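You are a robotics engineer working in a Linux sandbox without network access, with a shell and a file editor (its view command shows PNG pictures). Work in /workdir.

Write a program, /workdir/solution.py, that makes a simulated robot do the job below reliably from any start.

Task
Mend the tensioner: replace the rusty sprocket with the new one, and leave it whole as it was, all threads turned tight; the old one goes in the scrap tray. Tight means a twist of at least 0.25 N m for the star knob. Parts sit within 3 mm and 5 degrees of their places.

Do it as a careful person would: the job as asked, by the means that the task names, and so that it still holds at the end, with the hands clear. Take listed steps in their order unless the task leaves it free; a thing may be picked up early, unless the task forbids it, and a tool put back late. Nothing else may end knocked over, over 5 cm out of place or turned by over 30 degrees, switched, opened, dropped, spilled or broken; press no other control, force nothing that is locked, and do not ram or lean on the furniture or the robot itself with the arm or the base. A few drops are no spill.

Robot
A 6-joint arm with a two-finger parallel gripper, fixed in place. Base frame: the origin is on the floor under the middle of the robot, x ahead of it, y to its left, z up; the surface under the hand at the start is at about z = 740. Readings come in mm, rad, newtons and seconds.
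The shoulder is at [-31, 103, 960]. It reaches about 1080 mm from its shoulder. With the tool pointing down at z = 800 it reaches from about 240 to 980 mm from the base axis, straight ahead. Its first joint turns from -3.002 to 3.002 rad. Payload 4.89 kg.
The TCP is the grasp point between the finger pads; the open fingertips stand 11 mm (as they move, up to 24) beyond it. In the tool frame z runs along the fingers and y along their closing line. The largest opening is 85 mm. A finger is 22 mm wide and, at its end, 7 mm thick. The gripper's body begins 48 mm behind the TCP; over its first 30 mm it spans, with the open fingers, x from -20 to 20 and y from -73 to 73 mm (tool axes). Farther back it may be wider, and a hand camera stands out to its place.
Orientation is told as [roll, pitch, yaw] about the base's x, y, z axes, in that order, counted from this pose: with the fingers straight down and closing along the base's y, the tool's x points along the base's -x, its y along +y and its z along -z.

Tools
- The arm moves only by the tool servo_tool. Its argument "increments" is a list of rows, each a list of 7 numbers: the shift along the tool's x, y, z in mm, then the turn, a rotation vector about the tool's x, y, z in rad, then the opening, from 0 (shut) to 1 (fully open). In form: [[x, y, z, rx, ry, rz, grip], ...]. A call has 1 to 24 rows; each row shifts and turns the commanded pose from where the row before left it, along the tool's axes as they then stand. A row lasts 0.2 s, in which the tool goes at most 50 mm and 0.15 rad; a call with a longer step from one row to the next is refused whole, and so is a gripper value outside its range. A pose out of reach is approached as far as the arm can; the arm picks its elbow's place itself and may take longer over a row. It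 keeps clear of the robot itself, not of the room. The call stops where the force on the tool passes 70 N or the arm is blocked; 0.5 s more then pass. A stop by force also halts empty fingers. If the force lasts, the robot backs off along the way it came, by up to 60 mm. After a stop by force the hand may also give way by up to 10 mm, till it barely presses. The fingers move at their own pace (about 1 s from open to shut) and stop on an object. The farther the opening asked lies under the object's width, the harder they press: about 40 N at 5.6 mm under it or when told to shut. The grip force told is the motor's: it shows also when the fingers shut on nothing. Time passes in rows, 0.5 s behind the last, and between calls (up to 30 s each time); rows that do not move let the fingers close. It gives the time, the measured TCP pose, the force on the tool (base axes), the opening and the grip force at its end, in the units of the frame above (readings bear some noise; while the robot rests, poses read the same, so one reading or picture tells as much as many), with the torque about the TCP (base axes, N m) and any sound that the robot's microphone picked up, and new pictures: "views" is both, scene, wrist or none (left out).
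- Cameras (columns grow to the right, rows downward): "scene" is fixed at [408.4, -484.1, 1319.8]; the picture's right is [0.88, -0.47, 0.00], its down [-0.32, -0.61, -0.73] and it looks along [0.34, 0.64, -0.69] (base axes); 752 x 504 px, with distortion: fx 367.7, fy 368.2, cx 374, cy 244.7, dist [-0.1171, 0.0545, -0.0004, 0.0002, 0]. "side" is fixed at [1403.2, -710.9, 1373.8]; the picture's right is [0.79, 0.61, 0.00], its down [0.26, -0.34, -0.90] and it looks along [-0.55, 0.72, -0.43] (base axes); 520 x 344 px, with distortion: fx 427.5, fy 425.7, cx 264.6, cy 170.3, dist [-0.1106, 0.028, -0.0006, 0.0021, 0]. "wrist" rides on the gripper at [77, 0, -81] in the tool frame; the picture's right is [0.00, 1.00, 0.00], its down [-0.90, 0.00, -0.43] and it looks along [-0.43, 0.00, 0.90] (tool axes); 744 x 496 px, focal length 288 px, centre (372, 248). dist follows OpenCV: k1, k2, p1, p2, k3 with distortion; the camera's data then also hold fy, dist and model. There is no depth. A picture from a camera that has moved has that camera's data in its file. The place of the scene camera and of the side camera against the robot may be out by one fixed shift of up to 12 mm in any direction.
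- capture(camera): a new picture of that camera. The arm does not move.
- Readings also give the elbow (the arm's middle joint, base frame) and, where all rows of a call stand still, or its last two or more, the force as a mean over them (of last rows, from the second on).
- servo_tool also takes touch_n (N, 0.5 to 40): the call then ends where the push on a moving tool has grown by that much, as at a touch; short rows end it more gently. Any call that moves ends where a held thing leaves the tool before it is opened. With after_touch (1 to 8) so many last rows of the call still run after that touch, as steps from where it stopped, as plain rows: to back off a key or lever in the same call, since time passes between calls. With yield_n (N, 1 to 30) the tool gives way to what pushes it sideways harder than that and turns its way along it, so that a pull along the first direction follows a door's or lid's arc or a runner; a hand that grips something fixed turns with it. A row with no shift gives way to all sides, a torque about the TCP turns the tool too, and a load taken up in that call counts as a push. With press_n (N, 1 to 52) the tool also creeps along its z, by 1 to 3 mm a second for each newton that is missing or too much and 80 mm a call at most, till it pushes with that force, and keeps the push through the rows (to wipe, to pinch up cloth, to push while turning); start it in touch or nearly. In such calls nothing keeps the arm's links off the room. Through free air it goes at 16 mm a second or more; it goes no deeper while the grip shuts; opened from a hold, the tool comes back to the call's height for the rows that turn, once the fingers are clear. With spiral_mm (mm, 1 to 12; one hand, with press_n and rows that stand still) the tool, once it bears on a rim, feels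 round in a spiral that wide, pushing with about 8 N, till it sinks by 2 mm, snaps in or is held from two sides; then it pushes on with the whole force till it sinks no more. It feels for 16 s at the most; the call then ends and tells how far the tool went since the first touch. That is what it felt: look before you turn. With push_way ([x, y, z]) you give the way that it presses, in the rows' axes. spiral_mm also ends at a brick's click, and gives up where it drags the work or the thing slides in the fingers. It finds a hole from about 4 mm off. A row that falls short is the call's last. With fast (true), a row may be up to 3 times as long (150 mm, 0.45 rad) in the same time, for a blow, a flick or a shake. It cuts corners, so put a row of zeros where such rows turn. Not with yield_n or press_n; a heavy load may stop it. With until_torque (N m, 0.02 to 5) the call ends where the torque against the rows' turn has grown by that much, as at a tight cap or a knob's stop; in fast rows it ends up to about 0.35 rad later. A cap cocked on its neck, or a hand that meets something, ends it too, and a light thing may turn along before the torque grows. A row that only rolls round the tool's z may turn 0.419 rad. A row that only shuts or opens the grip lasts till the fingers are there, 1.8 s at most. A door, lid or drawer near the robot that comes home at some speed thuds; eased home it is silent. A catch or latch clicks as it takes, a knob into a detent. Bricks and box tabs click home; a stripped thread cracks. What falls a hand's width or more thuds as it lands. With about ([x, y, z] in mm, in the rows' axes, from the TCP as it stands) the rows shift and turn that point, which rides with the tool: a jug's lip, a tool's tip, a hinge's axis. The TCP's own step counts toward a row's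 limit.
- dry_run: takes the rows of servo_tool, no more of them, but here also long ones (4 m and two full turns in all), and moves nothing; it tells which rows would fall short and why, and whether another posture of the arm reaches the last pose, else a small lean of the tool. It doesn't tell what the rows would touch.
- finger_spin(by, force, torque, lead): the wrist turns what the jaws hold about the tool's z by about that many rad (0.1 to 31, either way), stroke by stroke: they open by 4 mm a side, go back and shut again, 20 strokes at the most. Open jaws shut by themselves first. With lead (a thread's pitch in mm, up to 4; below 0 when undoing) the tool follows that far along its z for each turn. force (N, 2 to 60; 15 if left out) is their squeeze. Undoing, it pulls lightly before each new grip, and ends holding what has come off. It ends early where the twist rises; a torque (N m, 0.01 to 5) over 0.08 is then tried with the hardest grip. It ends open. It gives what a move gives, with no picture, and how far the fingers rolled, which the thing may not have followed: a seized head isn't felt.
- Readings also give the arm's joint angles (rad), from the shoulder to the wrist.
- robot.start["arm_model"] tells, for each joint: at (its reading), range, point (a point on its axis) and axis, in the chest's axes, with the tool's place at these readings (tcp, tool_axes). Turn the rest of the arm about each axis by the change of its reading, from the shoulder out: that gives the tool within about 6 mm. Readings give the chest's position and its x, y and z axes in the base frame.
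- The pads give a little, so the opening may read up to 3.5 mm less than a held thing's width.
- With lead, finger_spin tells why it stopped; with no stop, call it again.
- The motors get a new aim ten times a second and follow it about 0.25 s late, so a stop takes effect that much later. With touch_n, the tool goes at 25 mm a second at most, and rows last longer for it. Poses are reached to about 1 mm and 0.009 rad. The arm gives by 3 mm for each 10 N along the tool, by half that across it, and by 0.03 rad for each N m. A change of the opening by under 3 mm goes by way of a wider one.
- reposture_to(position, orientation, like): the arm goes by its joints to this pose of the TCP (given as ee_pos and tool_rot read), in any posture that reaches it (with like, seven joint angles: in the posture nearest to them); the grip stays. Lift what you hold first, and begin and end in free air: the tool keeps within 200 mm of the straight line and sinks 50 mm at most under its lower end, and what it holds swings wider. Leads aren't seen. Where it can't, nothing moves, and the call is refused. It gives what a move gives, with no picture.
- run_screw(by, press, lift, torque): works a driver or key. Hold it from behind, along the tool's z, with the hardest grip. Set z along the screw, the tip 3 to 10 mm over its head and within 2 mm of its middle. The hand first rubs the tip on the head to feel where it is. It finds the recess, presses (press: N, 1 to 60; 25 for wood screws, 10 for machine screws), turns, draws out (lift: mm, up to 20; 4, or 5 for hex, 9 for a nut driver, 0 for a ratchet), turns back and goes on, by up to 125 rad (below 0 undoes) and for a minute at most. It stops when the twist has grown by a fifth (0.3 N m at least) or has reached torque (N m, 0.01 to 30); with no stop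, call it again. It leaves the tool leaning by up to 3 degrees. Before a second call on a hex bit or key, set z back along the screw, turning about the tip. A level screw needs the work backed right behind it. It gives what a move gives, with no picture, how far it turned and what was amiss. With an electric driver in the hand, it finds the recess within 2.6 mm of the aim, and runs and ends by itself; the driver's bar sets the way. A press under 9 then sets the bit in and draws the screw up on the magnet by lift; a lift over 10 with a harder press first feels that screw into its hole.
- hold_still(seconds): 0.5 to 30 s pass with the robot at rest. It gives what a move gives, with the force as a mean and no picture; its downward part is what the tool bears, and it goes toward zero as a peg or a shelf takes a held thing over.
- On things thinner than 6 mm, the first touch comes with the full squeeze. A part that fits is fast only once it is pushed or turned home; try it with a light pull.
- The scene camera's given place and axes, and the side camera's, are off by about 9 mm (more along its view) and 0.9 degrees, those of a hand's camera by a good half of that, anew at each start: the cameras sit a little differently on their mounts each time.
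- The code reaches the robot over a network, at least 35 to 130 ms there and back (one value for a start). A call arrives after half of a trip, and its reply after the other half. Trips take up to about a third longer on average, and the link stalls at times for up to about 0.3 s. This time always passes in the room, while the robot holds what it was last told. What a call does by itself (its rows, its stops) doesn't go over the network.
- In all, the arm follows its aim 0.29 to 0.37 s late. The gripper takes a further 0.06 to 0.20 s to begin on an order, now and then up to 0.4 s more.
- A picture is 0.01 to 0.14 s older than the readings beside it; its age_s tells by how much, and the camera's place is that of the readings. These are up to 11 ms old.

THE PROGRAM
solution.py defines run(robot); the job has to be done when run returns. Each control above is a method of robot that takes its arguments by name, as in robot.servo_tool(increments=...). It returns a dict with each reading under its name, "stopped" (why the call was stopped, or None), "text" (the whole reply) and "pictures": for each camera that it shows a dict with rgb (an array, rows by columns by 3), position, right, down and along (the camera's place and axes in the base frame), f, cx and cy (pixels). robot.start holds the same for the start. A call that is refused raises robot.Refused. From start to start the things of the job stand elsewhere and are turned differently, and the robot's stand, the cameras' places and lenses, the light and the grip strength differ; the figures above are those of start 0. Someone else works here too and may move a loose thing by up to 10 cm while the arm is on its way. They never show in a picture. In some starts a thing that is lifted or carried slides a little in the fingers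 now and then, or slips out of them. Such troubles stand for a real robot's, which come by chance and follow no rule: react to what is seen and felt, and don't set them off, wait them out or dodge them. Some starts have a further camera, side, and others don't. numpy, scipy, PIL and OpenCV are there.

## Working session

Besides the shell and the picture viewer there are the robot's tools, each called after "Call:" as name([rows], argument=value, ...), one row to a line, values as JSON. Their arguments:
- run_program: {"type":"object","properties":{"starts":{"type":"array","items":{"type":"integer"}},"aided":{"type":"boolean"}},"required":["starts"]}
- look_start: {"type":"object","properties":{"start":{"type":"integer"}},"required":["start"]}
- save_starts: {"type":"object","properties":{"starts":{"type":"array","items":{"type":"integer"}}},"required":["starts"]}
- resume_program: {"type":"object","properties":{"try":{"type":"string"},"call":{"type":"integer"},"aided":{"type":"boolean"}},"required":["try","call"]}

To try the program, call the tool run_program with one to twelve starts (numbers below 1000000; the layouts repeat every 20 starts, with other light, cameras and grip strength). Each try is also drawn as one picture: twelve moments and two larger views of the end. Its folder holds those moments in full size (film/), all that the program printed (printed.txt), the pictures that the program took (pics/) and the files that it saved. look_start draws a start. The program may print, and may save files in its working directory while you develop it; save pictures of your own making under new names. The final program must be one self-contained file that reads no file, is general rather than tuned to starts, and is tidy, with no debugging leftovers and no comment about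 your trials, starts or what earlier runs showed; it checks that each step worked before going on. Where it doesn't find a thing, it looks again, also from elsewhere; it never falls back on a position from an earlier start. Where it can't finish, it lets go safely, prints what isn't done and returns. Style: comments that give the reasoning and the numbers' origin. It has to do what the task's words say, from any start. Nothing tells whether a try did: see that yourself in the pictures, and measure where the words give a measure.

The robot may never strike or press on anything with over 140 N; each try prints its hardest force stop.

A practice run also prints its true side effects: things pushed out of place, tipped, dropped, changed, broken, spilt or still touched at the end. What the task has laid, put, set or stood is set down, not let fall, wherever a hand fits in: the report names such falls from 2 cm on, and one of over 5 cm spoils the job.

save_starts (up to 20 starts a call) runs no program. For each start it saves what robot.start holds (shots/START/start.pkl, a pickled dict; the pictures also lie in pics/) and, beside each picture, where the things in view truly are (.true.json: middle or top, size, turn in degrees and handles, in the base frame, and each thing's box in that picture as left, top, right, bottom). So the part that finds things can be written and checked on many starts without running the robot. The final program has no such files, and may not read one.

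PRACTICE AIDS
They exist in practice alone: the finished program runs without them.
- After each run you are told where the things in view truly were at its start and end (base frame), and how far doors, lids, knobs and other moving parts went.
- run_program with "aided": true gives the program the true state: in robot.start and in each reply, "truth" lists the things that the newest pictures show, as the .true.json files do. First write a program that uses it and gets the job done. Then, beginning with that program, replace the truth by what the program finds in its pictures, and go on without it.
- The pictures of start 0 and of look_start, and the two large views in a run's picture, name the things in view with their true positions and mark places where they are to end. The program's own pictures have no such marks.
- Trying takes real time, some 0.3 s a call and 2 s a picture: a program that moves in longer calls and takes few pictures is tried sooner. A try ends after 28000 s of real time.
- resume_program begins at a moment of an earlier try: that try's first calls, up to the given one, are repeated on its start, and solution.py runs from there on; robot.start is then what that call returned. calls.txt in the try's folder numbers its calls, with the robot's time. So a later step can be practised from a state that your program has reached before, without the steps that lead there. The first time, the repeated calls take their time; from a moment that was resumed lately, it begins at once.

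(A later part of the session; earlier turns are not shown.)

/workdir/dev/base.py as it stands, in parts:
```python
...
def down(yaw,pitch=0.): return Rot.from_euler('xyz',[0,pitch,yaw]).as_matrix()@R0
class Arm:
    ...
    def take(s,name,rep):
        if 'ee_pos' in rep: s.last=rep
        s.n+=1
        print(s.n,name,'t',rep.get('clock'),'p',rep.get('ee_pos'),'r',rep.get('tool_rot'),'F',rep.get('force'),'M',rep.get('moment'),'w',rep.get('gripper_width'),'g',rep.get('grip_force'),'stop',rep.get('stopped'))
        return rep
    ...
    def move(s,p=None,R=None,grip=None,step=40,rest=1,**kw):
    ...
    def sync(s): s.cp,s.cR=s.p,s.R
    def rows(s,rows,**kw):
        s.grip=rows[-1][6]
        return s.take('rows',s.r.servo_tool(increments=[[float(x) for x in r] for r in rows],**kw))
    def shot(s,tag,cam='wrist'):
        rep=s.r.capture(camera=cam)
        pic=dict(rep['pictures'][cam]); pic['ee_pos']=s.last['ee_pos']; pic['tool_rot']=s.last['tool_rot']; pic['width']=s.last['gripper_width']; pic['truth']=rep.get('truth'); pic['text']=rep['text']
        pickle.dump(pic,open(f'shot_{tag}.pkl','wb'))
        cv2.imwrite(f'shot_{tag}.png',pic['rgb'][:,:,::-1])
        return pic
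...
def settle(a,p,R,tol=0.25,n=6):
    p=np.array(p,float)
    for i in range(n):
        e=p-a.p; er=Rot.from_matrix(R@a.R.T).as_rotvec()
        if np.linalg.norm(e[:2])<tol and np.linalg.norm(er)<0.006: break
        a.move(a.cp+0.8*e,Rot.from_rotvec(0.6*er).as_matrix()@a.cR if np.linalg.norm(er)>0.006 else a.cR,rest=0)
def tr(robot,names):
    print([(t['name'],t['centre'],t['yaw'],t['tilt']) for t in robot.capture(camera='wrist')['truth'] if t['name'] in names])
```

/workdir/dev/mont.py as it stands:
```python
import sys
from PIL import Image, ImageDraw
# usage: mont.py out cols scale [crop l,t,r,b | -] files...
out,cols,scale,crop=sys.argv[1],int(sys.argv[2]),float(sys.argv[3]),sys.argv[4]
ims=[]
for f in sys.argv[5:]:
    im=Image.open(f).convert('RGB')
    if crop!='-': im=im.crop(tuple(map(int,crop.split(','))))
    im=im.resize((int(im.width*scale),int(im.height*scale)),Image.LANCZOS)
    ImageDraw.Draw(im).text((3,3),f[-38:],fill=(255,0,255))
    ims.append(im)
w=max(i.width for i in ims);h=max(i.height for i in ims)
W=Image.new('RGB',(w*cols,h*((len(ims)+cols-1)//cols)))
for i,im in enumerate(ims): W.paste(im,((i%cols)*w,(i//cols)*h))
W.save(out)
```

```bash
cd /workdir; d=$(ls -d runs/* | tail -1); cat $d/printed.txt | sed -e 's/ move t [0-9.]*//' -e 's/ M \[[^]]*\]//' -e 's/stop None//' -e 's/stop stopped in.*/STOP/' | grep -B1 -E 'OFF|STOP|^\[' ; tail -1 $d/calls.txt;  sed -n 1,22p $d/printed.txt | cut -c1-90
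```

```text
11 p [813.7, 112.7, 860.5] r [-0.002, 0.0, 0.782] F [-0.2, 0.6, -1.8] w 33.2 g 39.4 
OFF 0
--
18 p [721.9, 155.6, 853.0] r [-0.002, 0.0, 0.782] F [0.8, -0.3, -1.8] w 33.2 g 40.0 
19 p [721.6, 155.8, 798.9] r [-0.002, 0.0, 0.782] F [-0.1, -0.5, -0.9] w 33.2 g 39.9 STOP
20 p [721.2, 155.1, 857.9] r [-0.002, 0.0, 0.782] F [0.3, -0.2, -1.7] w 33.2 g 39.6 
OFF 1
--
24 p [721.9, 156.3, 852.9] r [-0.002, 0.0, 0.782] F [0.1, -0.6, -1.6] w 33.2 g 40.2 
25 p [721.9, 156.4, 799.2] r [0.0, 0.0, 0.782] F [-0.8, 0.3, -1.4] w 33.2 g 39.8 STOP
26 p [721.9, 156.4, 857.6] r [-0.002, 0.0, 0.782] F [0.3, 0.5, -2.2] w 33.2 g 39.5 
OFF 1.5
--
33 p [723.2, 156.8, 852.9] r [-0.002, 0.0, 0.782] F [0.8, 0.1, -1.7] w 33.2 g 40.2 
34 p [721.9, 156.4, 828.4] r [0.0, 0.002, 0.782] F [-0.5, -1.5, -2.0] w 33.2 g 39.8 STOP
35 p [722.1, 156.8, 858.6] r [0.0, 0.0, 0.782] F [0.0, 0.1, -2.4] w 33.2 g 39.8 
OFF 2
--
42 p [722.7, 157.5, 853.1] r [-0.002, 0.0, 0.791] F [-0.1, -0.2, -1.3] w 33.2 g 39.7 
43 p [722.6, 157.1, 829.4] r [0.0, 0.0, 0.791] F [0.7, -0.1, -1.7] w 33.2 g 39.8 STOP
44 p [722.9, 157.5, 857.9] r [0.0, 0.0, 0.791] F [-0.2, 0.3, -1.6] w 33.2 g 39.8 
OFF 2.5
--
51 p [723.7, 156.4, 852.8] r [-0.002, 0.0, 0.782] F [-0.9, 1.1, -1.4] w 33.2 g 39.8 
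52 p [722.7, 156.8, 828.1] r [0.0, 0.002, 0.782] F [0.5, -1.1, -2.1] w 33.2 g 40.1 STOP
53 p [723.5, 157.1, 858.9] r [0.0, 0.0, 0.782] F [-0.3, -0.3, -1.8] w 33.2 g 40.0 
OFF 3
--
60 p [722.9, 157.7, 853.4] r [0.0, 0.0, 0.782] F [-0.5, 0.0, -0.9] w 33.2 g 40.5 
61 p [722.9, 157.1, 828.5] r [-0.002, 0.004, 0.782] F [-1.7, -2.6, -2.9] w 33.2 g 39.3 STOP
--
69 p [722.1, 155.7, 853.5] r [0.0, 0.0, 0.791] F [0.6, -0.5, -2.2] w 33.2 g 40.1 
70 p [721.9, 156.0, 799.1] r [0.0, 0.0, 0.791] F [0.0, -0.1, 1.1] w 33.2 g 40.0 STOP
--
72 p [721.5, 156.3, 859.6] r [-0.002, 0.0, 0.791] F [0.0, 0.1, 0.5] w 51.0 g 0.1 
[('new sprocket', [722.0, 156.0, 776.0], 40.0, 0)]
--
83 p [699.8, -6.9, 859.5] r [0.0, 0.0, 0.782] F [-0.7, 0.2, 0.2] w 12.7 g 0.1 
OFF 0
--
92 p [721.7, 155.7, 851.6] r [0.0, 0.0, 0.782] F [0.3, 0.0, -0.7] w 12.6 g 0.0 
OFF 1
--
101 p [722.1, 156.3, 852.4] r [-0.002, 0.0, 0.782] F [0.2, 0.2, 1.2] w 12.6 g 0.1 
OFF 1.5
--
109 p [721.6, 156.7, 852.7] r [0.0, 0.0, 0.782] F [-0.8, 0.3, 0.0] w 12.7 g 0.2 
OFF 2
--
118 p [722.2, 156.8, 852.7] r [-0.002, 0.0, 0.782] F [0.2, 0.1, -0.1] w 12.7 g 0.1 
OFF 2.5
--
127 p [722.1, 157.2, 853.1] r [-0.002, 0.0, 0.782] F [0.0, 0.4, -0.5] w 12.7 g 0.0 
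OFF 3
--
137 p [721.2, 155.7, 847.2] r [0.0, 0.0, 0.782] F [0.2, 0.5, -0.1] w 12.7 g 0.1 
138 p [720.8, 155.0, 810.2] r [0.0, 0.0, 0.782] F [0.3, 1.0, -0.1] w 12.7 g 0.1 STOP
--
140 p [721.8, 155.4, 859.8] r [0.0, 0.0, 0.782] F [0.4, 0.3, -0.3] w 38.1 g 0.1 
[('spacer collar', [631.0, -44.0, 746.0], -45.0, 0)]
--
146 p [576.8, 116.7, 859.6] r [0.002, 0.002, -0.787] F [0.6, -0.1, -1.3] w 54.0 g 39.3 
OFF 0
--
148 p [703.8, 173.2, 831.5] r [0.002, 0.002, -0.787] F [0.6, 0.0, -0.8] w 54.0 g 39.2 
149 p [703.7, 172.5, 809.2] r [0.003, 0.003, -0.785] F [-0.5, -0.1, -0.8] w 54.0 g 38.9 STOP
150 p [703.8, 172.6, 835.7] r [-0.003, 0.0, -0.785] F [-0.8, 0.7, -0.4] w 54.0 g 39.0 
OFF 0.5
151 p [704.2, 173.6, 832.7] r [-0.003, 0.0, -0.785] F [-0.4, -0.3, -1.8] w 54.0 g 39.4 
152 p [704.0, 173.3, 808.8] r [-0.002, 0.007, -0.784] F [-0.3, 0.1, -0.2] w 54.0 g 38.8 STOP
153 p [704.0, 173.2, 834.8] r [-0.002, 0.007, -0.784] F [-0.7, 0.6, -0.7] w 54.0 g 39.3 
OFF 1
--
156 p [704.4, 174.2, 831.0] r [0.0, -0.002, -0.783] F [-0.6, -0.1, -0.6] w 54.0 g 38.9 
157 p [704.7, 172.8, 824.4] r [0.0, -0.002, -0.786] F [-0.4, 0.4, -0.7] w 54.0 g 38.7 STOP
158 p [705.5, 174.0, 835.9] r [0.0, -0.002, -0.784] F [0.3, -0.2, -0.7] w 54.0 g 38.2 
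OFF 1.5
--
165 p [704.4, 174.6, 832.5] r [0.0, -0.002, -0.784] F [-0.6, -0.1, -1.2] w 54.0 g 39.7 
166 p [704.2, 173.6, 824.9] r [-0.002, -0.005, -0.787] F [-1.0, -0.5, -1.6] w 54.0 g 39.1 STOP
167 p [704.8, 174.2, 835.5] r [-0.004, 0.002, -0.787] F [-0.5, 0.2, -0.4] w 54.0 g 38.6 
OFF 2
--
174 p [705.9, 175.3, 831.3] r [0.0, 0.003, -0.782] F [-0.5, 0.1, -1.0] w 54.0 g 38.6 
175 p [705.8, 175.3, 826.9] r [-0.002, -0.004, -0.782] F [0.0, -0.5, -0.2] w 54.0 g 38.8 STOP
176 p [705.8, 175.4, 834.4] r [-0.002, -0.002, -0.782] F [0.1, -0.1, -1.2] w 54.0 g 39.2 
OFF -1
--
183 p [703.5, 172.2, 832.6] r [-0.003, 0.0, -0.786] F [-0.3, -0.3, -0.8] w 54.0 g 38.8 
184 p [703.8, 172.6, 808.7] r [-0.002, 0.007, -0.789] F [1.1, 0.0, -0.5] w 54.0 g 38.7 STOP
185 p [703.3, 172.7, 834.8] r [-0.002, 0.007, -0.787] F [0.0, 0.3, -0.6] w 54.0 g 39.0 
OFF -2
--
192 p [702.5, 171.5, 832.2] r [0.0, -0.002, -0.787] F [-0.7, 0.2, -1.8] w 54.0 g 38.7 
193 p [703.4, 172.5, 809.0] r [0.003, 0.002, -0.789] F [0.3, 0.1, 1.9] w 54.0 g 38.6 STOP
--
201 p [703.3, 173.4, 832.2] r [0.003, 0.0, -0.789] F [0.0, 0.1, -0.3] w 54.0 g 39.2 
202 p [703.6, 173.0, 808.7] r [0.003, 0.002, -0.789] F [0.8, -0.9, 0.0] w 54.0 g 38.6 STOP
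--
204 p [703.3, 172.8, 859.4] r [0.003, 0.002, -0.789] F [0.5, -0.2, 0.5] w 72.6 g 0.0 
[('chain guard', [704.0, 173.0, 792.0], -45.0, 2)]
376 692.7 s servo_tool
1 move t 369.4 p [812.8, 112.0, 859.7] r [0.0, 0.002, 0.782] F [0.9, -0.8, 0.1] M [0.02, -
2 move t 370.7 p [813.3, 111.5, 790.1] r [0.0, 0.0, 0.782] F [-0.6, 0.5, -0.6] M [-0.03, -
3 move t 371.7 p [813.3, 111.6, 790.3] r [-0.002, 0.0, 0.782] F [-0.4, -0.5, -0.2] M [-0.0
4 move t 372.6 p [813.3, 111.6, 790.3] r [-0.002, 0.0, 0.782] F [0.2, 0.3, 0.1] M [0.03, 0
5 move t 373.6 p [813.0, 110.7, 790.2] r [-0.002, 0.0, 0.782] F [0.2, 0.3, 0.6] M [0.01, -
6 move t 374.6 p [813.1, 110.7, 789.1] r [-0.002, 0.0, 0.782] F [-0.4, 0.6, -0.5] M [-0.01
7 move t 375.5 p [812.9, 110.7, 790.4] r [-0.002, 0.0, 0.782] F [0.0, -0.6, 0.0] M [0.02, 
8 move t 376.5 p [813.6, 111.7, 790.3] r [-0.002, 0.0, 0.782] F [0.5, -0.5, -0.4] M [0.01,
9 move t 378.2 p [813.3, 111.3, 772.9] r [-0.002, 0.0, 0.782] F [0.0, -0.2, -1.1] M [0.05,
10 move t 380.6 p [813.3, 111.4, 772.9] r [-0.002, 0.0, 0.782] F [1.3, -0.1, -0.2] M [0.0,
11 move t 382.8 p [813.7, 112.7, 860.5] r [-0.002, 0.0, 0.782] F [-0.2, 0.6, -1.8] M [0.01
OFF 0
12 move t 384.5 p [721.3, 157.0, 853.0] r [-0.002, 0.0, 0.782] F [-0.3, -0.5, -1.8] M [0.0
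13 move t 385.4 p [721.8, 155.5, 853.8] r [0.0, 0.0, 0.782] F [-0.1, -0.7, -2.2] M [0.01, 
14 move t 386.4 p [721.8, 155.6, 852.6] r [-0.002, 0.0, 0.782] F [0.8, 0.2, -1.2] M [0.02,
15 move t 387.4 p [720.8, 156.1, 852.9] r [-0.002, 0.0, 0.782] F [-0.6, 0.6, -1.8] M [0.03
16 move t 388.3 p [722.0, 155.8, 853.5] r [-0.002, 0.0, 0.782] F [0.2, -0.1, -1.7] M [-0.0
17 move t 389.3 p [721.9, 155.6, 852.9] r [-0.002, 0.0, 0.782] F [-0.5, -0.6, -1.9] M [0.0
18 move t 390.2 p [721.9, 155.6, 853.0] r [-0.002, 0.0, 0.782] F [0.8, -0.3, -1.8] M [0.03
19 move t 395.1 p [721.6, 155.8, 798.9] r [-0.002, 0.0, 0.782] F [-0.1, -0.5, -0.9] M [0.0
20 move t 398.2 p [721.2, 155.1, 857.9] r [-0.002, 0.0, 0.782] F [0.3, -0.2, -1.7] M [0.02
OFF 1
```

```bash
cd /workdir; d=$(ls -d runs/* | tail -1); sed -n 79,92p $d/printed.txt | cut -c1-130; cd $d; python3 ../../dev/mont.py ../../v/a.png 2 1 - shot_{n0,n1,c0,k0}.png
```

```text
[('new sprocket', [722.0, 156.0, 776.0], 40.0, 0)]
73 move t 476.1 p [700.9, -7.4, 859.9] r [0.0, -0.002, 0.791] F [0.1, 0.0, 0.2] M [-0.03, -0.02, 0.01] w 38.3 g 0.0 stop None
74 move t 477.5 p [700.6, -6.8, 785.9] r [0.0, 0.0, 0.791] F [-0.1, 0.1, 0.3] M [0.0, 0.04, 0.01] w 38.3 g 0.1 stop None
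75 move t 478.5 p [700.1, -7.8, 785.1] r [0.0, 0.0, 0.791] F [-0.3, 0.0, -0.9] M [0.03, -0.01, 0.0] w 38.3 g 0.1 stop None
76 move t 479.4 p [699.6, -6.5, 784.8] r [-0.002, 0.0, 0.791] F [0.3, 0.5, -0.3] M [0.0, -0.03, -0.01] w 38.3 g 0.0 stop None
77 move t 480.4 p [700.6, -6.8, 784.9] r [0.0, 0.0, 0.791] F [0.2, 0.7, 0.0] M [0.0, 0.0, -0.02] w 38.3 g 0.0 stop None
78 move t 481.4 p [700.6, -6.8, 784.9] r [0.0, 0.0, 0.791] F [0.0, -0.5, 0.3] M [0.04, 0.0, 0.02] w 38.3 g 0.0 stop None
79 move t 482.3 p [699.1, -7.4, 784.9] r [-0.002, 0.0, 0.791] F [-0.2, 0.3, -0.6] M [0.0, -0.03, -0.02] w 38.3 g 0.1 stop None
80 move t 483.3 p [701.0, -6.7, 784.8] r [0.0, 0.0, 0.791] F [-0.8, -0.6, 0.0] M [0.02, 0.0, 0.03] w 38.3 g 0.1 stop None
81 move t 485.0 p [701.1, -6.7, 766.7] r [0.0, 0.0, 0.791] F [0.6, -0.9, 0.5] M [0.01, -0.01, -0.01] w 38.3 g 0.0 stop None
82 move t 487.6 p [701.1, -6.7, 766.7] r [0.0, 0.0, 0.782] F [-0.1, -0.6, -0.7] M [0.01, 0.02, 0.02] w 12.7 g 0.1 stop None
83 move t 490.0 p [699.8, -6.9, 859.5] r [0.0, 0.0, 0.782] F [-0.7, 0.2, 0.2] M [0.03, 0.02, 0.01] w 12.7 g 0.1 stop None
OFF 0
84 move t 492.1 p [721.0, 156.0, 847.0] r [0.0, 0.0, 0.782] F [0.1, 0.7, -1.3] M [-0.01, 0.01, -0.04] w 12.7 g 0.0 stop None
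```

View /workdir/v/a.png

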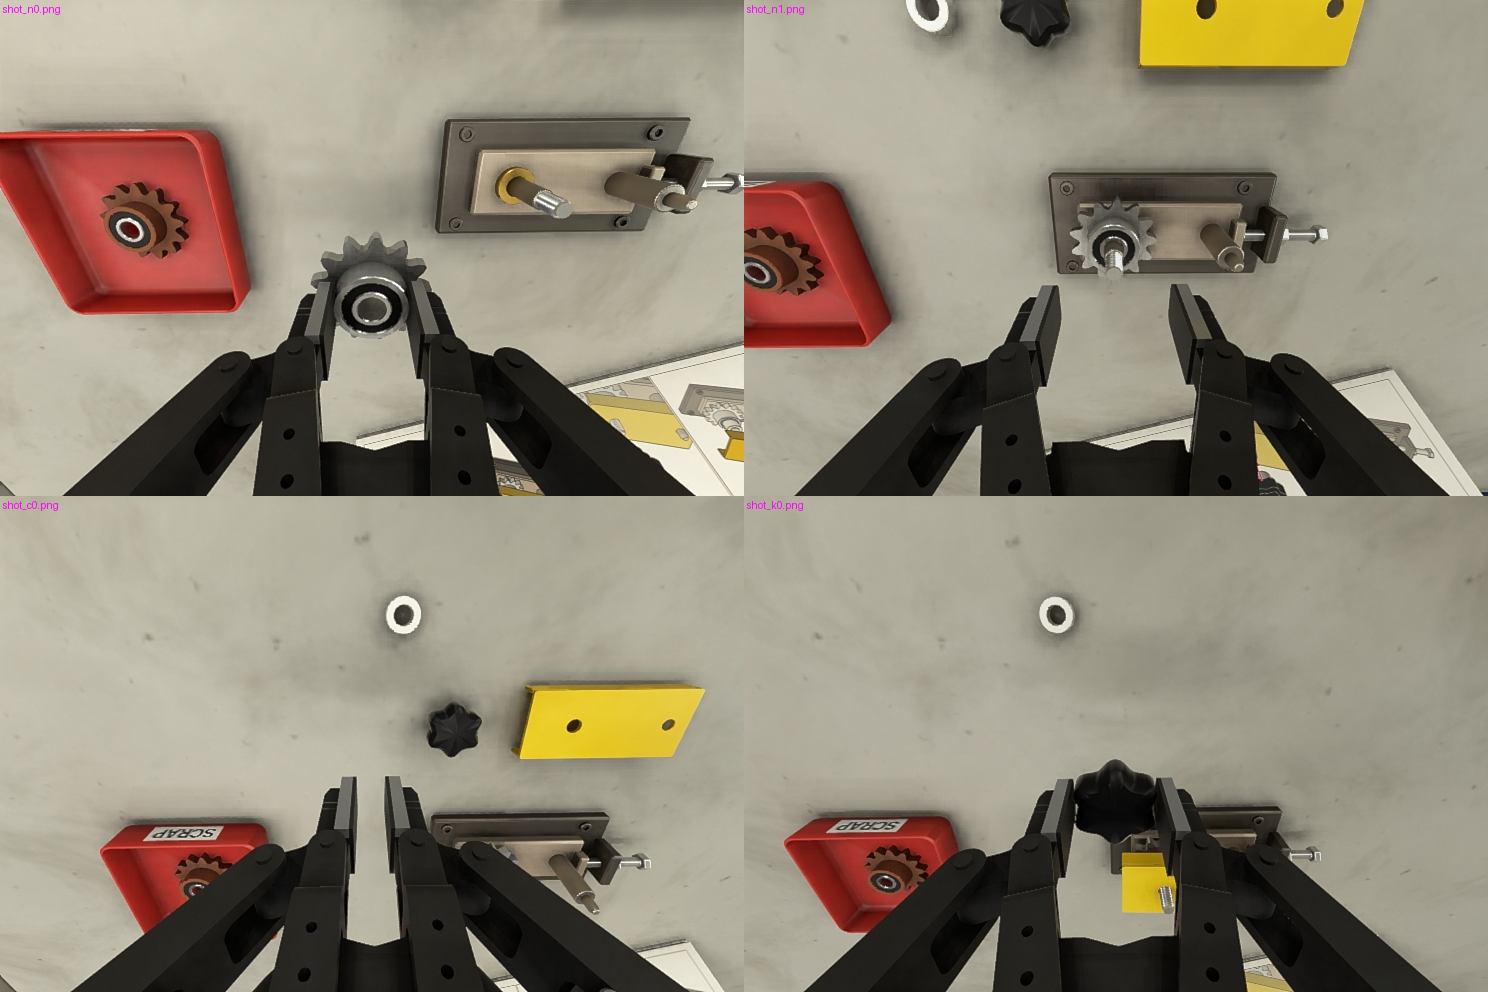

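```bash
cd /workdir; grep -n ' 490.0 s' runs/006_start0/calls.txt; cat > dev/e6.py <<'EOF'
def run(robot):
    a=Arm(robot)
    K=np.array([721.4,155.6,0.]); yaw=np.radians(45); Z=np.array([0,0,1.]); R=down(yaw)
    u=np.array([1,-1,0])/2**.5; v=np.array([1,1,0])/2**.5
    N=np.array([631,-44,0.])
    a.move(N+860*Z,R,grip=0.45); a.move(N+785*Z); settle(a,N+785*Z,R,n=2); a.shot('c00'); a.move(a.cp-18*Z,step=5)
    a.move(grip=0.15,rest=5); a.move(N+860*Z,step=15); a.shot('c0')
    for off in [0,1.5,2.5,-1.5,-2.5]:
        print('OFF',off)
        T=K+off*v
        a.move(T+847*Z,R); settle(a,T+847*Z,R,n=2)
        r=a.move(a.cp-38*Z,step=3,touch_n=6)
        a.move(a.cp*[1,1,0]+852*Z,step=6)
    T=K
    a.move(T+847*Z,R); settle(a,T+847*Z,R,n=2)
    r=a.move(a.cp-38*Z,step=3,touch_n=6)
    a.move(grip=0.45,rest=4); a.move(K+860*Z,step=10); a.shot('c1'); tr(robot,['spacer collar'])
    N=np.array([576.3,117.1,0.]); R=down(-yaw)
    a.move(N+860*Z,R,grip=0.85); a.move(N+785*Z); settle(a,N+785*Z,R,n=2); a.move(a.cp-22*Z,step=5)
    a.move(grip=0.55,rest=5); a.move(N+860*Z,step=15); a.shot('g0')
    G=K-25*u
    T=G+2*v
    print('SPIRAL')
    a.move(T+832*Z,R); settle(a,T+832*Z,R,n=2)
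    r=a.move(a.cp-28*Z,step=2,touch_n=6)
    r=a.rows([[0,0,0,0,0,0,a.grip]]*5,press_n=10,spiral_mm=3); print(r['text']); a.sync(); a.shot('g2')
    a.move(grip=0.85,rest=4); a.move(G+860*Z,step=10); a.shot('g1'); tr(robot,['chain guard'])
    N=np.array([657.7,35.5,0.]); R=down(yaw)
    a.move(N+860*Z,R,grip=0.7); a.move(N+795*Z); settle(a,N+795*Z,R,n=2); a.move(a.cp-20*Z,step=5)
    a.move(grip=0.3,rest=5); a.move(N+870*Z,step=15); a.shot('k0')
    a.move(K+870*Z)
    for off in [0,1,2,3,4]:
        print('OFF',off)
        T=K+off*v
        a.move(T+856*Z,R); settle(a,T+856*Z,R,n=2)
        r=a.move(a.cp-20*Z,step=2,touch_n=6); tr(robot,['star knob'])
        a.move(a.cp*[1,1,0]+860*Z,step=6)
    T=K
    a.move(T+856*Z,R); settle(a,T+856*Z,R,n=2)
    r=a.move(a.cp-20*Z,step=2,touch_n=6)
    for i in range(5):
        rep=a.take('spin',robot.finger_spin(by=31,force=15,torque=0.4,lead=1.5)); print(rep['text'].split('chest axes')[1]); tr(robot,['star knob'])
        if rep['stopped']: break
EOF
cat dev/base.py dev/e6.py > solution.py
```

```text
223:223 490.0 s servo_tool
224:224 490.0 s capture
```

Call:
resume_program(try="006_start0", call=223, aided=true)

```text
start 0: the program ran to its end; ended at 812 s after 108 calls; force stops 0; side effects: none; picture: runs/007_start0/film.png
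truly, at the start (base frame, mm): new sprocket middle [813.0, 111.0, 750.0], turned 40.0 degrees; chain guard middle [704.0, 173.0, 793.0], turned -45.0 degrees; star knob middle [721.0, 156.0, 814.0], turned -45.0 degrees; rusty sprocket middle [722.0, 155.0, 776.0], turned -45.0 degrees; scrap top [926.0, -7.0, 744.0], turned -45.0 degrees
truly, at the end (base frame, mm): thrust ring middle [721.0, 156.0, 763.0], turned -45.0 degrees; new sprocket middle [722.0, 156.0, 776.0], turned 40.0 degrees; spacer collar middle [721.0, 156.0, 792.0], turned -45.0 degrees; chain guard middle [703.0, 173.0, 793.0], turned -45.0 degrees; star knob middle [721.0, 156.0, 814.0], turned -68.0 degrees; rusty sprocket middle [926.0, -9.0, 754.0], turned -45.0 degrees; scrap top [926.0, -7.0, 744.0], turned -45.0 degrees; scrap tray middle [926.0, -7.0, 755.0], turned -45.0 degrees; leaflet middle [863.0, 461.0, 873.0], turned -25.0 degrees
0.783] F [0.9, -0.2, 0.0] M [0.01, -0.01, 0.0] w 39.2 g 39.8 stop None
OFF 4
80 move t 623.8 p [723.5, 158.3, 856.1] r [-0.003, -0.003, 0.783] F [-0.1, -0.4, -1.0] M [-0.03, -0.01, -0.03] w 39.2 g 40.2 stop None
81 move t 624.7 p [724.9, 158.5, 855.8] r [-0.003, -0.003, 0.783] F [-0.5, -0.1, -0.2] M [0.01, -0.01, 0.03] w 39.2 g 40.3 stop None
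82 move t 625.7 p [723.3, 158.2, 855.7] r [-0.003, -0.003, 0.783] F [-0.3, -0.9, -0.3] M [0.01, 0.02, 0.03] w 39.2 g 39.9 stop None
83 move t 627.5 p [724.0, 157.9, 850.9] r [-0.003, -0.003, 0.783] F [0.5, -0.2, -0.3] M [0.02, 0.01, -0.03] w 39.2 g 40.0 stop stopped in row 6: the force on the tool changed by as much as was asked; the commanded pose now lies on the row's line, as far along as the tool got
[('star knob', [724.0, 158.0, 830.0], -46.0, 0)]
84 move t 628.9 p [724.1, 157.9, 860.3] r [-0.003, -0.003, 0.783] F [-0.2, -0.7, -0.3] M [0.0, -0.01, -0.01] w 39.2 g 39.9 stop None
85 move t 630.1 p [721.7, 155.5, 855.9] r [0.005, 0.0, 0.792] F [0.0, -0.3, 0.1] M [0.0, 0.0, 0.06] w 39.2 g 39.4 stop None
86 move t 631.0 p [721.8, 155.7, 855.8] r [0.004, 0.007, 0.784] F [-0.1, -0.2, -1.3] M [-0.01, 0.02, 0.04] w 39.2 g 40.0 stop None
87 move t 632.0 p [721.0, 156.1, 856.0] r [-0.005, 0.002, 0.785] F [0.1, 0.2, -0.1] M [0.0, 0.02, -0.01] w 39.2 g 39.3 stop None
88 move t 634.3 p [721.3, 156.1, 845.1] r [-0.004, 0.002, 0.785] F [-0.4, 0.5, 1.5] M [0.02, 0.02, -0.04] w 39.2 g 39.8 stop stopped in row 9: the force on the tool changed by as much as was asked; the commanded pose now lies on the row's line, as far along as the tool got
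89 spin t 703.5 p [721.3, 155.8, 842.4] r [-0.012, -0.011, -2.52] F [-0.9, 0.0, 0.4] M [0.03, 0.02, -0.03] w 58.1 g 0.0 stop None
: [[1.0, 0.0, 0.0], [0.0, 1.0, 0.0], [0.0, 0.0, 1.0]]
fingers rolled: 19.024
strokes: 7
[('star knob', [721.0, 156.0, 819.0], -56.0, 0)]
90 spin t 774.0 p [721.5, 155.8, 841.2] r [-0.014, -0.007, -2.524] F [0.6, 0.4, 0.7] M [0.03, -0.02, -0.01] w 58.1 g 0.0 stop None
: [[1.0, 0.0, 0.0], [0.0, 1.0, 0.0], [0.0, 0.0, 1.0]]
fingers rolled: 15.708
strokes: 6
[('star knob', [721.0, 156.0, 815.0], 124.0, 0)]
91 spin t 811.6 p [721.6, 155.0, 841.0] r [0.024, 0.023, 0.138] F [1.4, 0.4, -0.4] M [-0.02, -0.02, 0.0] w 58.1 g 0.0 stop the twist at the wrist rose to the torque asked for
: [[1.0, 0.0, 0.0], [0.0, 1.0, 0.0], [0.0, 0.0, 1.0]]
fingers rolled: 3.229
strokes: 4
stopped: the twist at the wrist rose to the torque asked for
[('star knob', [721.0, 156.0, 814.0], -68.0, 0)]
```

```bash
cd /workdir; d=$(ls -d runs/* | tail -1); cat $d/printed.txt | sed -e 's/ move t [0-9.]*//' -e 's/ M \[[^]]*\]//' -e 's/stop None//' -e 's/stop stopped in.*/STOP/' | grep -B1 -E 'OFF|STOP|^\[|sank|spiral' | grep -v '^--' | head -70 | cut -c1-200; tail -8 $d/calls.txt
```

```text
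6 p [631.4, -44.0, 860.8] r [-0.002, -0.002, 0.79] F [0.7, -0.1, 0.3] w 22.0 g 39.4 
OFF 0
9 p [721.3, 155.2, 847.1] r [-0.002, -0.002, 0.782] F [-0.1, -0.6, 0.3] w 22.0 g 38.9 
10 p [721.4, 155.6, 812.9] r [-0.002, -0.002, 0.782] F [0.2, 0.3, 0.9] w 22.0 g 39.3 STOP
11 p [721.6, 155.8, 851.7] r [-0.002, -0.002, 0.782] F [-0.5, 0.4, -0.1] w 22.0 g 39.2 
OFF 1.5
14 p [722.9, 156.5, 846.9] r [-0.002, -0.002, 0.782] F [-0.5, 0.1, 0.0] w 22.0 g 38.8 
15 p [723.1, 156.5, 824.8] r [-0.002, -0.002, 0.782] F [-0.1, -0.1, 1.1] w 22.0 g 39.2 STOP
16 p [722.7, 156.4, 851.2] r [-0.002, -0.002, 0.782] F [-0.8, -0.9, -0.3] w 22.0 g 39.6 
OFF 2.5
19 p [722.4, 157.2, 846.6] r [-0.002, -0.002, 0.791] F [0.0, 0.5, 0.5] w 22.0 g 39.2 
20 p [721.9, 157.7, 824.7] r [-0.002, -0.002, 0.791] F [-0.4, -0.2, 0.8] w 22.0 g 39.0 STOP
21 p [721.5, 157.8, 851.7] r [-0.002, -0.002, 0.791] F [0.1, 0.3, 0.8] w 22.0 g 39.2 
OFF -1.5
24 p [720.5, 154.1, 847.2] r [0.002, 0.003, 0.784] F [-0.4, -0.3, -0.2] w 22.0 g 39.0 
25 p [720.8, 155.2, 824.5] r [0.002, 0.003, 0.784] F [0.3, 0.3, 0.6] w 22.0 g 39.7 STOP
26 p [720.4, 155.4, 852.0] r [0.002, 0.003, 0.784] F [0.1, -0.3, 0.7] w 22.0 g 39.5 
OFF -2.5
29 p [719.8, 154.6, 846.2] r [0.002, 0.003, 0.784] F [0.8, 0.2, -0.1] w 22.0 g 39.1 
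30 p [719.9, 154.6, 843.3] r [0.002, 0.003, 0.784] F [0.2, -0.1, 0.3] w 22.0 g 39.4 STOP
34 p [721.7, 155.0, 846.8] r [-0.002, -0.001, 0.784] F [-0.3, 0.1, 0.1] w 22.0 g 39.2 
35 p [721.3, 155.9, 813.1] r [-0.002, -0.001, 0.784] F [0.7, 0.1, 0.4] w 22.0 g 39.0 STOP
37 p [721.9, 155.4, 859.8] r [-0.002, -0.001, 0.784] F [0.3, 0.1, -0.9] w 38.5 g 0.1 
[('spacer collar', [721.0, 156.0, 792.0], -45.0, 0)]
47 p [705.8, 174.5, 832.2] r [0.003, -0.002, -0.784] F [-0.3, 1.0, -1.3] w 54.0 g 38.8 
48 p [704.8, 175.2, 826.2] r [0.003, -0.002, -0.784] F [-0.9, -1.1, 1.2] w 54.0 g 38.9 STOP
49 rows t 575.8 p [704.1, 172.4, 809.0] r [0.003, 0.031, -0.782] F [0.4, 0.9, 0.1] w 54.0 g 39.5 STOP
chest axes: [[1.0, 0.0, 0.0], [0.0, 1.0, 0.0], [0.0, 0.0, 1.0]]
stopped in row 5: it sank and bears again, or is held from two sides; the commanded pose is now the measured one
51 p [704.2, 173.1, 859.3] r [0.003, 0.031, -0.782] F [-0.2, 0.3, 0.0] w 72.7 g 0.1 
[('chain guard', [703.0, 173.0, 793.0], -45.0, 0)]
59 p [721.0, 157.0, 870.3] r [0.001, 0.002, 0.787] F [0.1, 0.0, -1.0] w 39.2 g 39.5 
OFF 0
62 p [721.6, 155.4, 855.9] r [0.0, 0.002, 0.787] F [0.1, -0.5, 0.1] w 39.2 g 39.7 
63 p [721.3, 155.9, 844.6] r [0.001, 0.002, 0.787] F [-0.8, 0.4, 1.0] w 39.2 g 39.5 STOP
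[('star knob', [721.0, 156.0, 823.0], -46.0, 0)]
64 p [721.5, 154.9, 860.4] r [0.0, 0.002, 0.787] F [0.3, 0.1, 0.0] w 39.2 g 40.3 
OFF 1
67 p [721.9, 156.9, 855.4] r [0.0, 0.002, 0.787] F [0.1, 0.0, -0.2] w 39.2 g 40.3 
68 p [721.4, 156.0, 844.8] r [0.0, 0.003, 0.787] F [0.4, 0.2, 0.2] w 39.2 g 40.0 STOP
[('star knob', [721.0, 156.0, 823.0], -46.0, 0)]
69 p [721.6, 156.4, 859.4] r [0.004, -0.005, 0.787] F [1.0, -0.3, -0.4] w 39.2 g 39.7 
OFF 2
72 p [722.9, 157.1, 856.0] r [0.0, 0.004, 0.787] F [0.4, 0.1, -1.5] w 39.2 g 40.0 
73 p [722.8, 157.0, 850.8] r [0.0, 0.004, 0.787] F [0.2, -0.6, 1.0] w 39.2 g 39.4 STOP
[('star knob', [723.0, 157.0, 830.0], -46.0, 0)]
74 p [722.7, 157.0, 860.2] r [0.0, 0.004, 0.787] F [-0.9, 0.5, -0.3] w 39.2 g 40.0 
OFF 3
77 p [723.2, 158.1, 855.4] r [-0.003, -0.003, 0.783] F [-0.2, 0.3, -1.4] w 39.2 g 39.5 
78 p [723.4, 158.1, 851.3] r [-0.003, -0.003, 0.783] F [1.2, 0.1, 1.2] w 39.2 g 39.7 STOP
[('star knob', [723.0, 158.0, 830.0], -46.0, 0)]
79 p [723.3, 158.2, 859.6] r [-0.003, -0.003, 0.783] F [0.9, -0.2, 0.0] w 39.2 g 39.8 
OFF 4
82 p [723.3, 158.2, 855.7] r [-0.003, -0.003, 0.783] F [-0.3, -0.9, -0.3] w 39.2 g 39.9 
83 p [724.0, 157.9, 850.9] r [-0.003, -0.003, 0.783] F [0.5, -0.2, -0.3] w 39.2 g 40.0 STOP
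[('star knob', [724.0, 158.0, 830.0], -46.0, 0)]
87 p [721.0, 156.1, 856.0] r [-0.005, 0.002, 0.785] F [0.1, 0.2, -0.1] w 39.2 g 39.3 
88 p [721.3, 156.1, 845.1] r [-0.004, 0.002, 0.785] F [-0.4, 0.5, 1.5] w 39.2 g 39.8 STOP
strokes: 7
[('star knob', [721.0, 156.0, 819.0], -56.0, 0)]
strokes: 6
[('star knob', [721.0, 156.0, 815.0], 124.0, 0)]
stopped: the twist at the wrist rose to the torque asked for
[('star knob', [721.0, 156.0, 814.0], -68.0, 0)]
324 632.0 s servo_tool
325 634.3 s servo_tool
326 703.5 s finger_spin
327 703.5 s capture
328 774.0 s finger_spin
329 774.1 s capture
330 811.6 s finger_spin
331 811.7 s capture
```

```bash
cd /workdir; cat > dev/e7.py <<'EOF'
def run(robot):
    a=Arm(robot)
    K=np.array([721.25,155.56,0.]); yaw=np.radians(45); Z=np.array([0,0,1.]); R=down(yaw)
    a.move(K+836*Z,R,grip=0.68); a.move(grip=0,rest=5); tr(robot,['star knob'])
    for i in range(22):
        r=a.rows([[0,0,0,0,0,0.03,0],[0,0,0,0,0,0,0]]); 
        if i%2: tr(robot,['star knob'])
        if 'sound' in r['text'] or 'heard' in r['text']: print(r['text'])
    print('back')
    for i in range(30):
        r=a.rows([[0,0,0,0,0,-0.04,0],[0,0,0,0,0,0,0]]); 
        if i%3==2: tr(robot,['star knob'])
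EOF
cat dev/base.py dev/e7.py > solution.py
```

```text
(no output)
```

Call:
resume_program(try="007_start0", call=330, aided=true)

```text
start 0: the program ran to its end; ended at 885 s after 76 calls; force stops 0; side effects: ct knob is still touched; picture: runs/008_start0/film.png
truly, at the start (base frame, mm): new sprocket middle [813.0, 111.0, 750.0], turned 40.0 degrees; chain guard middle [704.0, 173.0, 793.0], turned -45.0 degrees; star knob middle [721.0, 156.0, 814.0], turned -45.0 degrees; rusty sprocket middle [722.0, 155.0, 776.0], turned -45.0 degrees; scrap top [926.0, -7.0, 744.0], turned -45.0 degrees
truly, at the end (base frame, mm): new sprocket middle [722.0, 156.0, 776.0], turned 40.0 degrees; spacer collar middle [721.0, 156.0, 792.0], turned -45.0 degrees; chain guard middle [704.0, 174.0, 793.0], turned -44.0 degrees; star knob middle [721.0, 156.0, 814.0], turned -29.0 degrees; rusty sprocket middle [926.0, -9.0, 754.0], turned -45.0 degrees; scrap top [926.0, -7.0, 744.0], turned -45.0 degrees; scrap tray middle [926.0, -7.0, 755.0], turned -45.0 degrees; leaflet middle [863.0, 461.0, 873.0], turned -25.0 degrees

38 rows t 866.3 p [720.9, 155.6, 836.5] r [0.0, 0.003, 0.677] F [0.2, 0.2, 0.4] M [-0.15, -0.1, -0.12] w 38.0 g 34.2 stop None
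39 rows t 867.5 p [720.9, 155.6, 836.5] r [-0.002, 0.003, 0.714] F [0.3, 0.5, 1.5] M [0.03, -0.03, -0.2] w 38.0 g 34.3 stop None
[('star knob', [721.0, 156.0, 814.0], -64.0, 0)]
40 rows t 868.7 p [720.9, 155.6, 836.5] r [-0.002, 0.003, 0.752] F [0.3, -0.4, 3.0] M [-0.01, 0.02, -0.18] w 38.0 g 34.7 stop None
41 rows t 869.9 p [721.0, 155.6, 836.5] r [-0.002, 0.004, 0.799] F [-0.2, -0.5, 3.9] M [-0.05, 0.0, -0.18] w 38.0 g 34.5 stop None
42 rows t 871.1 p [721.0, 155.5, 836.5] r [-0.002, 0.003, 0.841] F [-0.5, -0.4, 3.9] M [-0.01, 0.02, -0.17] w 38.0 g 34.8 stop None
[('star knob', [721.0, 156.0, 814.0], -57.0, 0)]
43 rows t 872.3 p [721.0, 155.5, 836.5] r [-0.002, 0.003, 0.88] F [0.3, 0.4, 3.7] M [-0.05, 0.04, -0.11] w 38.0 g 33.6 stop None
44 rows t 873.5 p [721.0, 155.5, 836.5] r [-0.002, 0.003, 0.92] F [0.3, 0.2, 3.0] M [0.01, 0.02, -0.13] w 38.0 g 34.9 stop None
45 rows t 874.6 p [721.0, 155.5, 836.5] r [-0.002, 0.003, 0.963] F [3.2, -1.4, 0.7] M [0.03, 0.02, -0.14] w 38.0 g 33.5 stop None
[('star knob', [721.0, 156.0, 814.0], -50.0, 0)]
46 rows t 875.9 p [721.0, 155.5, 836.5] r [-0.002, 0.004, 1.0] F [0.1, -0.4, 2.4] M [-0.01, 0.02, -0.07] w 38.0 g 34.6 stop None
47 rows t 877.0 p [721.0, 155.5, 836.5] r [-0.002, 0.003, 1.042] F [2.7, -1.2, 2.1] M [0.03, 0.06, -0.05] w 38.0 g 34.7 stop None
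48 rows t 878.2 p [721.0, 155.5, 836.6] r [-0.002, 0.003, 1.082] F [3.1, -1.6, 2.1] M [0.04, 0.06, -0.07] w 38.0 g 34.3 stop None
[('star knob', [721.0, 156.0, 814.0], -43.0, 0)]
49 rows t 879.4 p [721.0, 155.5, 836.6] r [-0.001, 0.004, 1.119] F [3.4, -2.4, 2.1] M [0.02, 0.04, -0.09] w 38.0 g 34.2 stop None
50 rows t 880.6 p [721.0, 155.5, 836.6] r [-0.002, 0.003, 1.157] F [2.9, -1.5, 2.2] M [0.03, 0.03, -0.1] w 38.0 g 34.0 stop None
51 rows t 881.8 p [721.1, 155.5, 836.6] r [-0.002, 0.004, 1.201] F [-0.2, -0.8, 2.7] M [0.0, 0.01, -0.03] w 38.0 g 34.3 stop None
[('star knob', [721.0, 156.0, 814.0], -36.0, 0)]
52 rows t 883.0 p [721.1, 155.5, 836.6] r [-0.002, 0.004, 1.241] F [0.1, -0.8, 2.2] M [0.01, 0.02, -0.05] w 38.0 g 33.9 stop None
53 rows t 884.2 p [721.1, 155.5, 836.6] r [-0.002, 0.004, 1.279] F [4.0, -1.0, 3.5] M [0.01, 0.04, -0.04] w 38.0 g 34.8 stop None
54 rows t 885.3 p [721.1, 155.5, 836.6] r [-0.002, 0.003, 1.324] F [3.8, -2.3, 1.8] M [0.02, 0.02, -0.04] w 38.0 g 34.5 stop None
[('star knob', [721.0, 156.0, 814.0], -29.0, 0)]
```

```bash
cd /workdir; d=$(ls -d runs/* | tail -1); cat $d/printed.txt | sed -E 's/.* r \[[^,]*,[^,]*, ([^]]*)\].* M \[[^,]*,[^,]*, ([^]]*)\].*stop (.*)/yaw \1 Mz \2 \3/; s/.*star knob.*\], (.*), 0.*/KNOB \1/' | tr '\n' ';' | sed 's/None//g'
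```

```text
yaw 0.782 Mz 0.0 ;yaw 0.78 Mz -0.05 ;KNOB -72.0;yaw 0.765 Mz 0.26 ;yaw 0.738 Mz 0.31 ;KNOB -73.0;yaw 0.705 Mz 0.31 ;yaw 0.673 Mz 0.24 ;KNOB -73.0;yaw 0.642 Mz 0.18 ;yaw 0.609 Mz 0.12 ;KNOB -73.0;yaw 0.578 Mz 0.2 ;yaw 0.55 Mz 0.26 ;KNOB -73.0;yaw 0.523 Mz 0.35 ;yaw 0.501 Mz 0.5 ;KNOB -73.0;yaw 0.469 Mz 0.6 ;yaw 0.438 Mz 0.51 ;KNOB -76.0;yaw 0.414 Mz 0.63 ;yaw 0.384 Mz 0.56 ;KNOB -78.0;yaw 0.358 Mz 0.72 ;yaw 0.328 Mz 0.72 ;KNOB -79.0;yaw 0.297 Mz 0.67 ;yaw 0.265 Mz 0.63 ;KNOB -80.0;yaw 0.234 Mz 0.65 ;yaw 0.204 Mz 0.54 ;KNOB -81.0;yaw 0.173 Mz 0.58 ;yaw 0.131 Mz 0.26 ;KNOB -81.0;back;yaw 0.145 Mz -0.55 ;yaw 0.187 Mz -0.52 ;yaw 0.231 Mz -0.44 ;KNOB -80.0;yaw 0.269 Mz -0.48 ;yaw 0.316 Mz -0.31 ;yaw 0.358 Mz -0.26 ;KNOB -80.0;yaw 0.396 Mz -0.24 ;yaw 0.424 Mz -0.51 ;yaw 0.468 Mz -0.43 ;KNOB -78.0;yaw 0.511 Mz -0.32 ;yaw 0.555 Mz -0.33 ;yaw 0.59 Mz -0.39 ;KNOB -71.0;yaw 0.635 Mz -0.36 ;yaw 0.677 Mz -0.12 ;yaw 0.714 Mz -0.2 ;KNOB -64.0;yaw 0.752 Mz -0.18 ;yaw 0.799 Mz -0.18 ;yaw 0.841 Mz -0.17 ;KNOB -57.0;yaw 0.88 Mz -0.11 ;yaw 0.92 Mz -0.13 ;yaw 0.963 Mz -0.14 ;KNOB -50.0;yaw 1.0 Mz -0.07 ;yaw 1.042 Mz -0.05 ;yaw 1.082 Mz -0.07 ;KNOB -43.0;yaw 1.119 Mz -0.09 ;yaw 1.157 Mz -0.1 ;yaw 1.201 Mz -0.03 ;KNOB -36.0;yaw 1.241 Mz -0.05 ;yaw 1.279 Mz -0.04 ;yaw 1.324 Mz -0.04 ;KNOB -29.0;
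```

```bash
cd /workdir; cat > dev/vis0.py <<'EOF'
import numpy as np, cv2, pickle
from scipy.spatial.transform import Rotation
from scipy.optimize import least_squares
from scipy.ndimage import gaussian_filter1d
def turn(v): return Rotation.from_rotvec(v).as_matrix()
class View:
    def __init__(s,pic):
        s.rgb=pic['rgb'].astype(np.float32); s.p=np.array(pic['position'],float)
        s.R=np.array([pic['right'],pic['down'],pic['along']],float).T
        s.f=pic['f']; s.c=np.array([pic['cx'],pic['cy']]); s.pic=pic
        r,g,b=cv2.split(s.rgb)
        s.ch={'yellow':np.minimum(r,g)-b,'light':(r+g+b)/3,'dark':-np.maximum(np.maximum(r,g),b)}
    def project(s,P,d):
        q=((P-s.p)@s.R-d[:3])@turn(d[3:6])
        return q[...,:2]/q[...,2:]*s.f*(1+(d[6] if len(d)>6 else 0))+s.c
def outline(rings,uv):
    S=4
    lo=np.floor(uv.reshape(-1,2).min(0))-4; size=np.ceil(uv.reshape(-1,2).max(0)-lo+4).astype(int)*S
    q=(uv-lo)*S; qi=np.round(q*16).astype(np.int32)
    m=np.zeros(size[::-1],np.uint8)
    for k in range(len(qi)):
        cv2.fillPoly(m,[qi[k]],1,shift=4)
        if k:
            for quad in np.stack([qi[k-1],np.roll(qi[k-1],1,0),np.roll(qi[k],1,0),qi[k]],1): cv2.fillPoly(m,[quad],1,shift=4)
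    d=cv2.distanceTransform(m,cv2.DIST_L2,3); sm=cv2.GaussianBlur(m.astype(np.float32),(0,0),S)
    ij=np.round(q.reshape(-1,2)).astype(int)
    g=np.stack([sm[ij[:,1],ij[:,0]-1]-sm[ij[:,1],ij[:,0]+1],sm[ij[:,1]-1,ij[:,0]]-sm[ij[:,1]+1,ij[:,0]]],1)
    keep=(d[ij[:,1],ij[:,0]]<1.5)&(np.linalg.norm(g,axis=1)>0.12)
    return np.flatnonzero(keep),g[keep]/np.linalg.norm(g[keep],axis=1)[:,None]
def search(ch,uv,n,reach,sign=-1):
    t=np.arange(-reach-1.5,reach+1.51,0.25)
    xy=(uv[:,None]+t[None,:,None]*n[:,None]).astype(np.float32)
    pr=cv2.remap(ch,xy[...,0],xy[...,1],cv2.INTER_LINEAR,borderMode=cv2.BORDER_REPLICATE)
    g=gaussian_filter1d(pr,2.5,axis=1,order=1,mode='nearest')*4
    g=np.abs(g) if sign==0 else g*sign
    k=np.argmax((g*np.exp(-0.5*(t/reach)**2))[:,4:-4],1)+4; i=np.arange(len(k))
    a,b,c=g[i,k-1],g[i,k],g[i,k+1]
    off=np.clip(0.5*(a-c)/np.minimum(a-2*b+c,-1e-6),-2,2)
    return uv+n*(t[k]+0.25*off)[:,None],b
def guard_rings(L=60,W=27,H=15,r=2.,t=2.5):
    a=np.linspace(0,np.pi/2,4)
    half=[(W-t,-t),(W-t,-H)]+[(W,z) for z in np.linspace(-H,-r,5)[:-1]]+[(W-r+r*np.cos(x),-r+r*np.sin(x)) for x in a]+[(y,0) for y in np.linspace(W-r,0,9)[1:-1]]
    half=[(y,-t) for y in np.linspace(0,W-t,9)[1:-1]]+half
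    prof=half+[(-y,z) for y,z in half[::-1]]
    return np.array([[(x,y,z) for y,z in prof] for x in np.linspace(-L,L,31)])
def knob_rings(a0=18,a6=2,a12=0,top=-1,bot=-11,hub=10):
    th=np.linspace(0,2*np.pi,96,endpoint=False); r=a0+a6*np.cos(6*th)+a12*np.cos(12*th)
    R=[np.c_[r*np.cos(th),r*np.sin(th),0*th+z] for z in np.linspace(top,bot,3)]
    R+=[np.c_[hub*np.cos(th),hub*np.sin(th),0*th+z] for z in (bot,-27.5)]
    return np.array(R)
def place(P,x): return P@turn([0,0,x[3]]).T+x[:3]
def free(v,uv):
    return (uv[:,0]>3)&(uv[:,0]<740)&(uv[:,1]>3)&((uv[:,1]<288)|((np.abs(uv[:,0]-372)<88)&(uv[:,1]<430)))
EOF
cat > dev/t1.py <<'EOF'
import sys; sys.path.insert(0,'dev')
from vis0 import *
names='bcdefgh'
V=[View(pickle.load(open(f'runs/002_start0/shot_{n}.pkl','rb'))) for n in names]
# x: cam 7, guard 4, guard shape 4, knob 4, knob shape 5
x=np.r_[np.zeros(7),703.6,173.2,800.7,-np.pi/4,60,27,15,2,721.25,155.56,828,np.radians(45),18,2,0,-1,-11]
sig=np.r_[5,5,5,.01,.01,.01,float(sys.argv[1]),10,10,10,.1,1,1,1,1,10,10,1e-3,1,2,2,1,2,2]
x0=x.copy()
def models(x): return [(place(guard_rings(*x[11:15]),x[7:11]),'yellow'),(place(knob_rings(*x[19:24]),x[15:19]),'dark')]
for reach in [12,8,5,3,2,2,2]:
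    obs=[]
    for v in V:
        for k,(P,ch) in enumerate(models(x)):
            uv=v.project(P,x[:7]); idx,n=outline(P,uv); u=uv.reshape(-1,2)[idx]
            q,s=search(v.ch[ch],u,n,reach); ok=free(v,u)&(s>8)
            if k==1: ok&=idx<3*96
            obs.append((v,k,idx[ok],n[ok],q[ok]))
    def res(x,split=False):
        M=[m[0].reshape(-1,3) for m in models(x)]
        r=[((v.project(M[k][i],x[:7])-q)*n).sum(1) for v,k,i,n,q in obs]
        if split: return r
        return np.r_[np.concatenate(r),(x-x0)/sig*0.3]
    x=least_squares(res,x,loss='cauchy',f_scale=reach/6,x_scale=sig).x
np.set_printoptions(precision=3,suppress=True,linewidth=150)
print('cam',x[:3],np.degrees(x[3:6]),x[6]);print('guard',x[7:10],np.degrees(x[10]),x[11:15]);print('knob',x[15:18],np.degrees(x[18]),x[19:])
print([(len(r),round(float(np.median(np.abs(r))),2),round(float(np.median(r)),2)) for r in res(x,True) if len(r)])
EOF
python3 dev/t1.py 1e-5; python3 dev/t1.py 0.02
```

```text
cam [-1.63   1.395 -8.453] [0.094 1.019 0.591] -5.955405950463323e-08
guard [702.927 173.156 800.926] -44.95671847691161 [59.592 26.964 14.111  0.746]
knob [720.693 155.334 828.   ] 44.780154512323655 [ 17.496   1.986   0.01   -2.696 -13.079]
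[(123, 0.14, -0.02), (99, 0.25, 0.19), (111, 0.39, -0.13), (100, 0.41, 0.11), (89, 0.13, 0.04), (95, 0.28, 0.09), (139, 0.14, 0.01), (93, 0.2, -0.02), (136, 0.14, -0.04), (95, 0.25, -0.01), (75, 0.18, -0.02), (68, 1.14, -1.14), (114, 0.09, 0.02), (81, 0.21, -0.08)]
cam [-1.593  1.393 -8.246] [0.1   1.008 0.594] -0.001319632004394148
guard [702.934 173.158 800.92 ] -44.964466259322435 [59.595 26.979 14.127  0.833]
knob [720.685 155.327 828.   ] 44.810259998541255 [ 17.498   1.985   0.019  -2.729 -13.099]
[(112, 0.15, -0.07), (97, 0.24, 0.2), (106, 0.39, -0.08), (101, 0.44, 0.12), (86, 0.12, 0.05), (96, 0.27, 0.09), (136, 0.14, 0.02), (96, 0.2, -0.03), (135, 0.14, -0.04), (95, 0.26, 0.01), (71, 0.17, -0.02), (67, 1.21, -1.21), (115, 0.08, 0.04), (83, 0.22, -0.08)]
```

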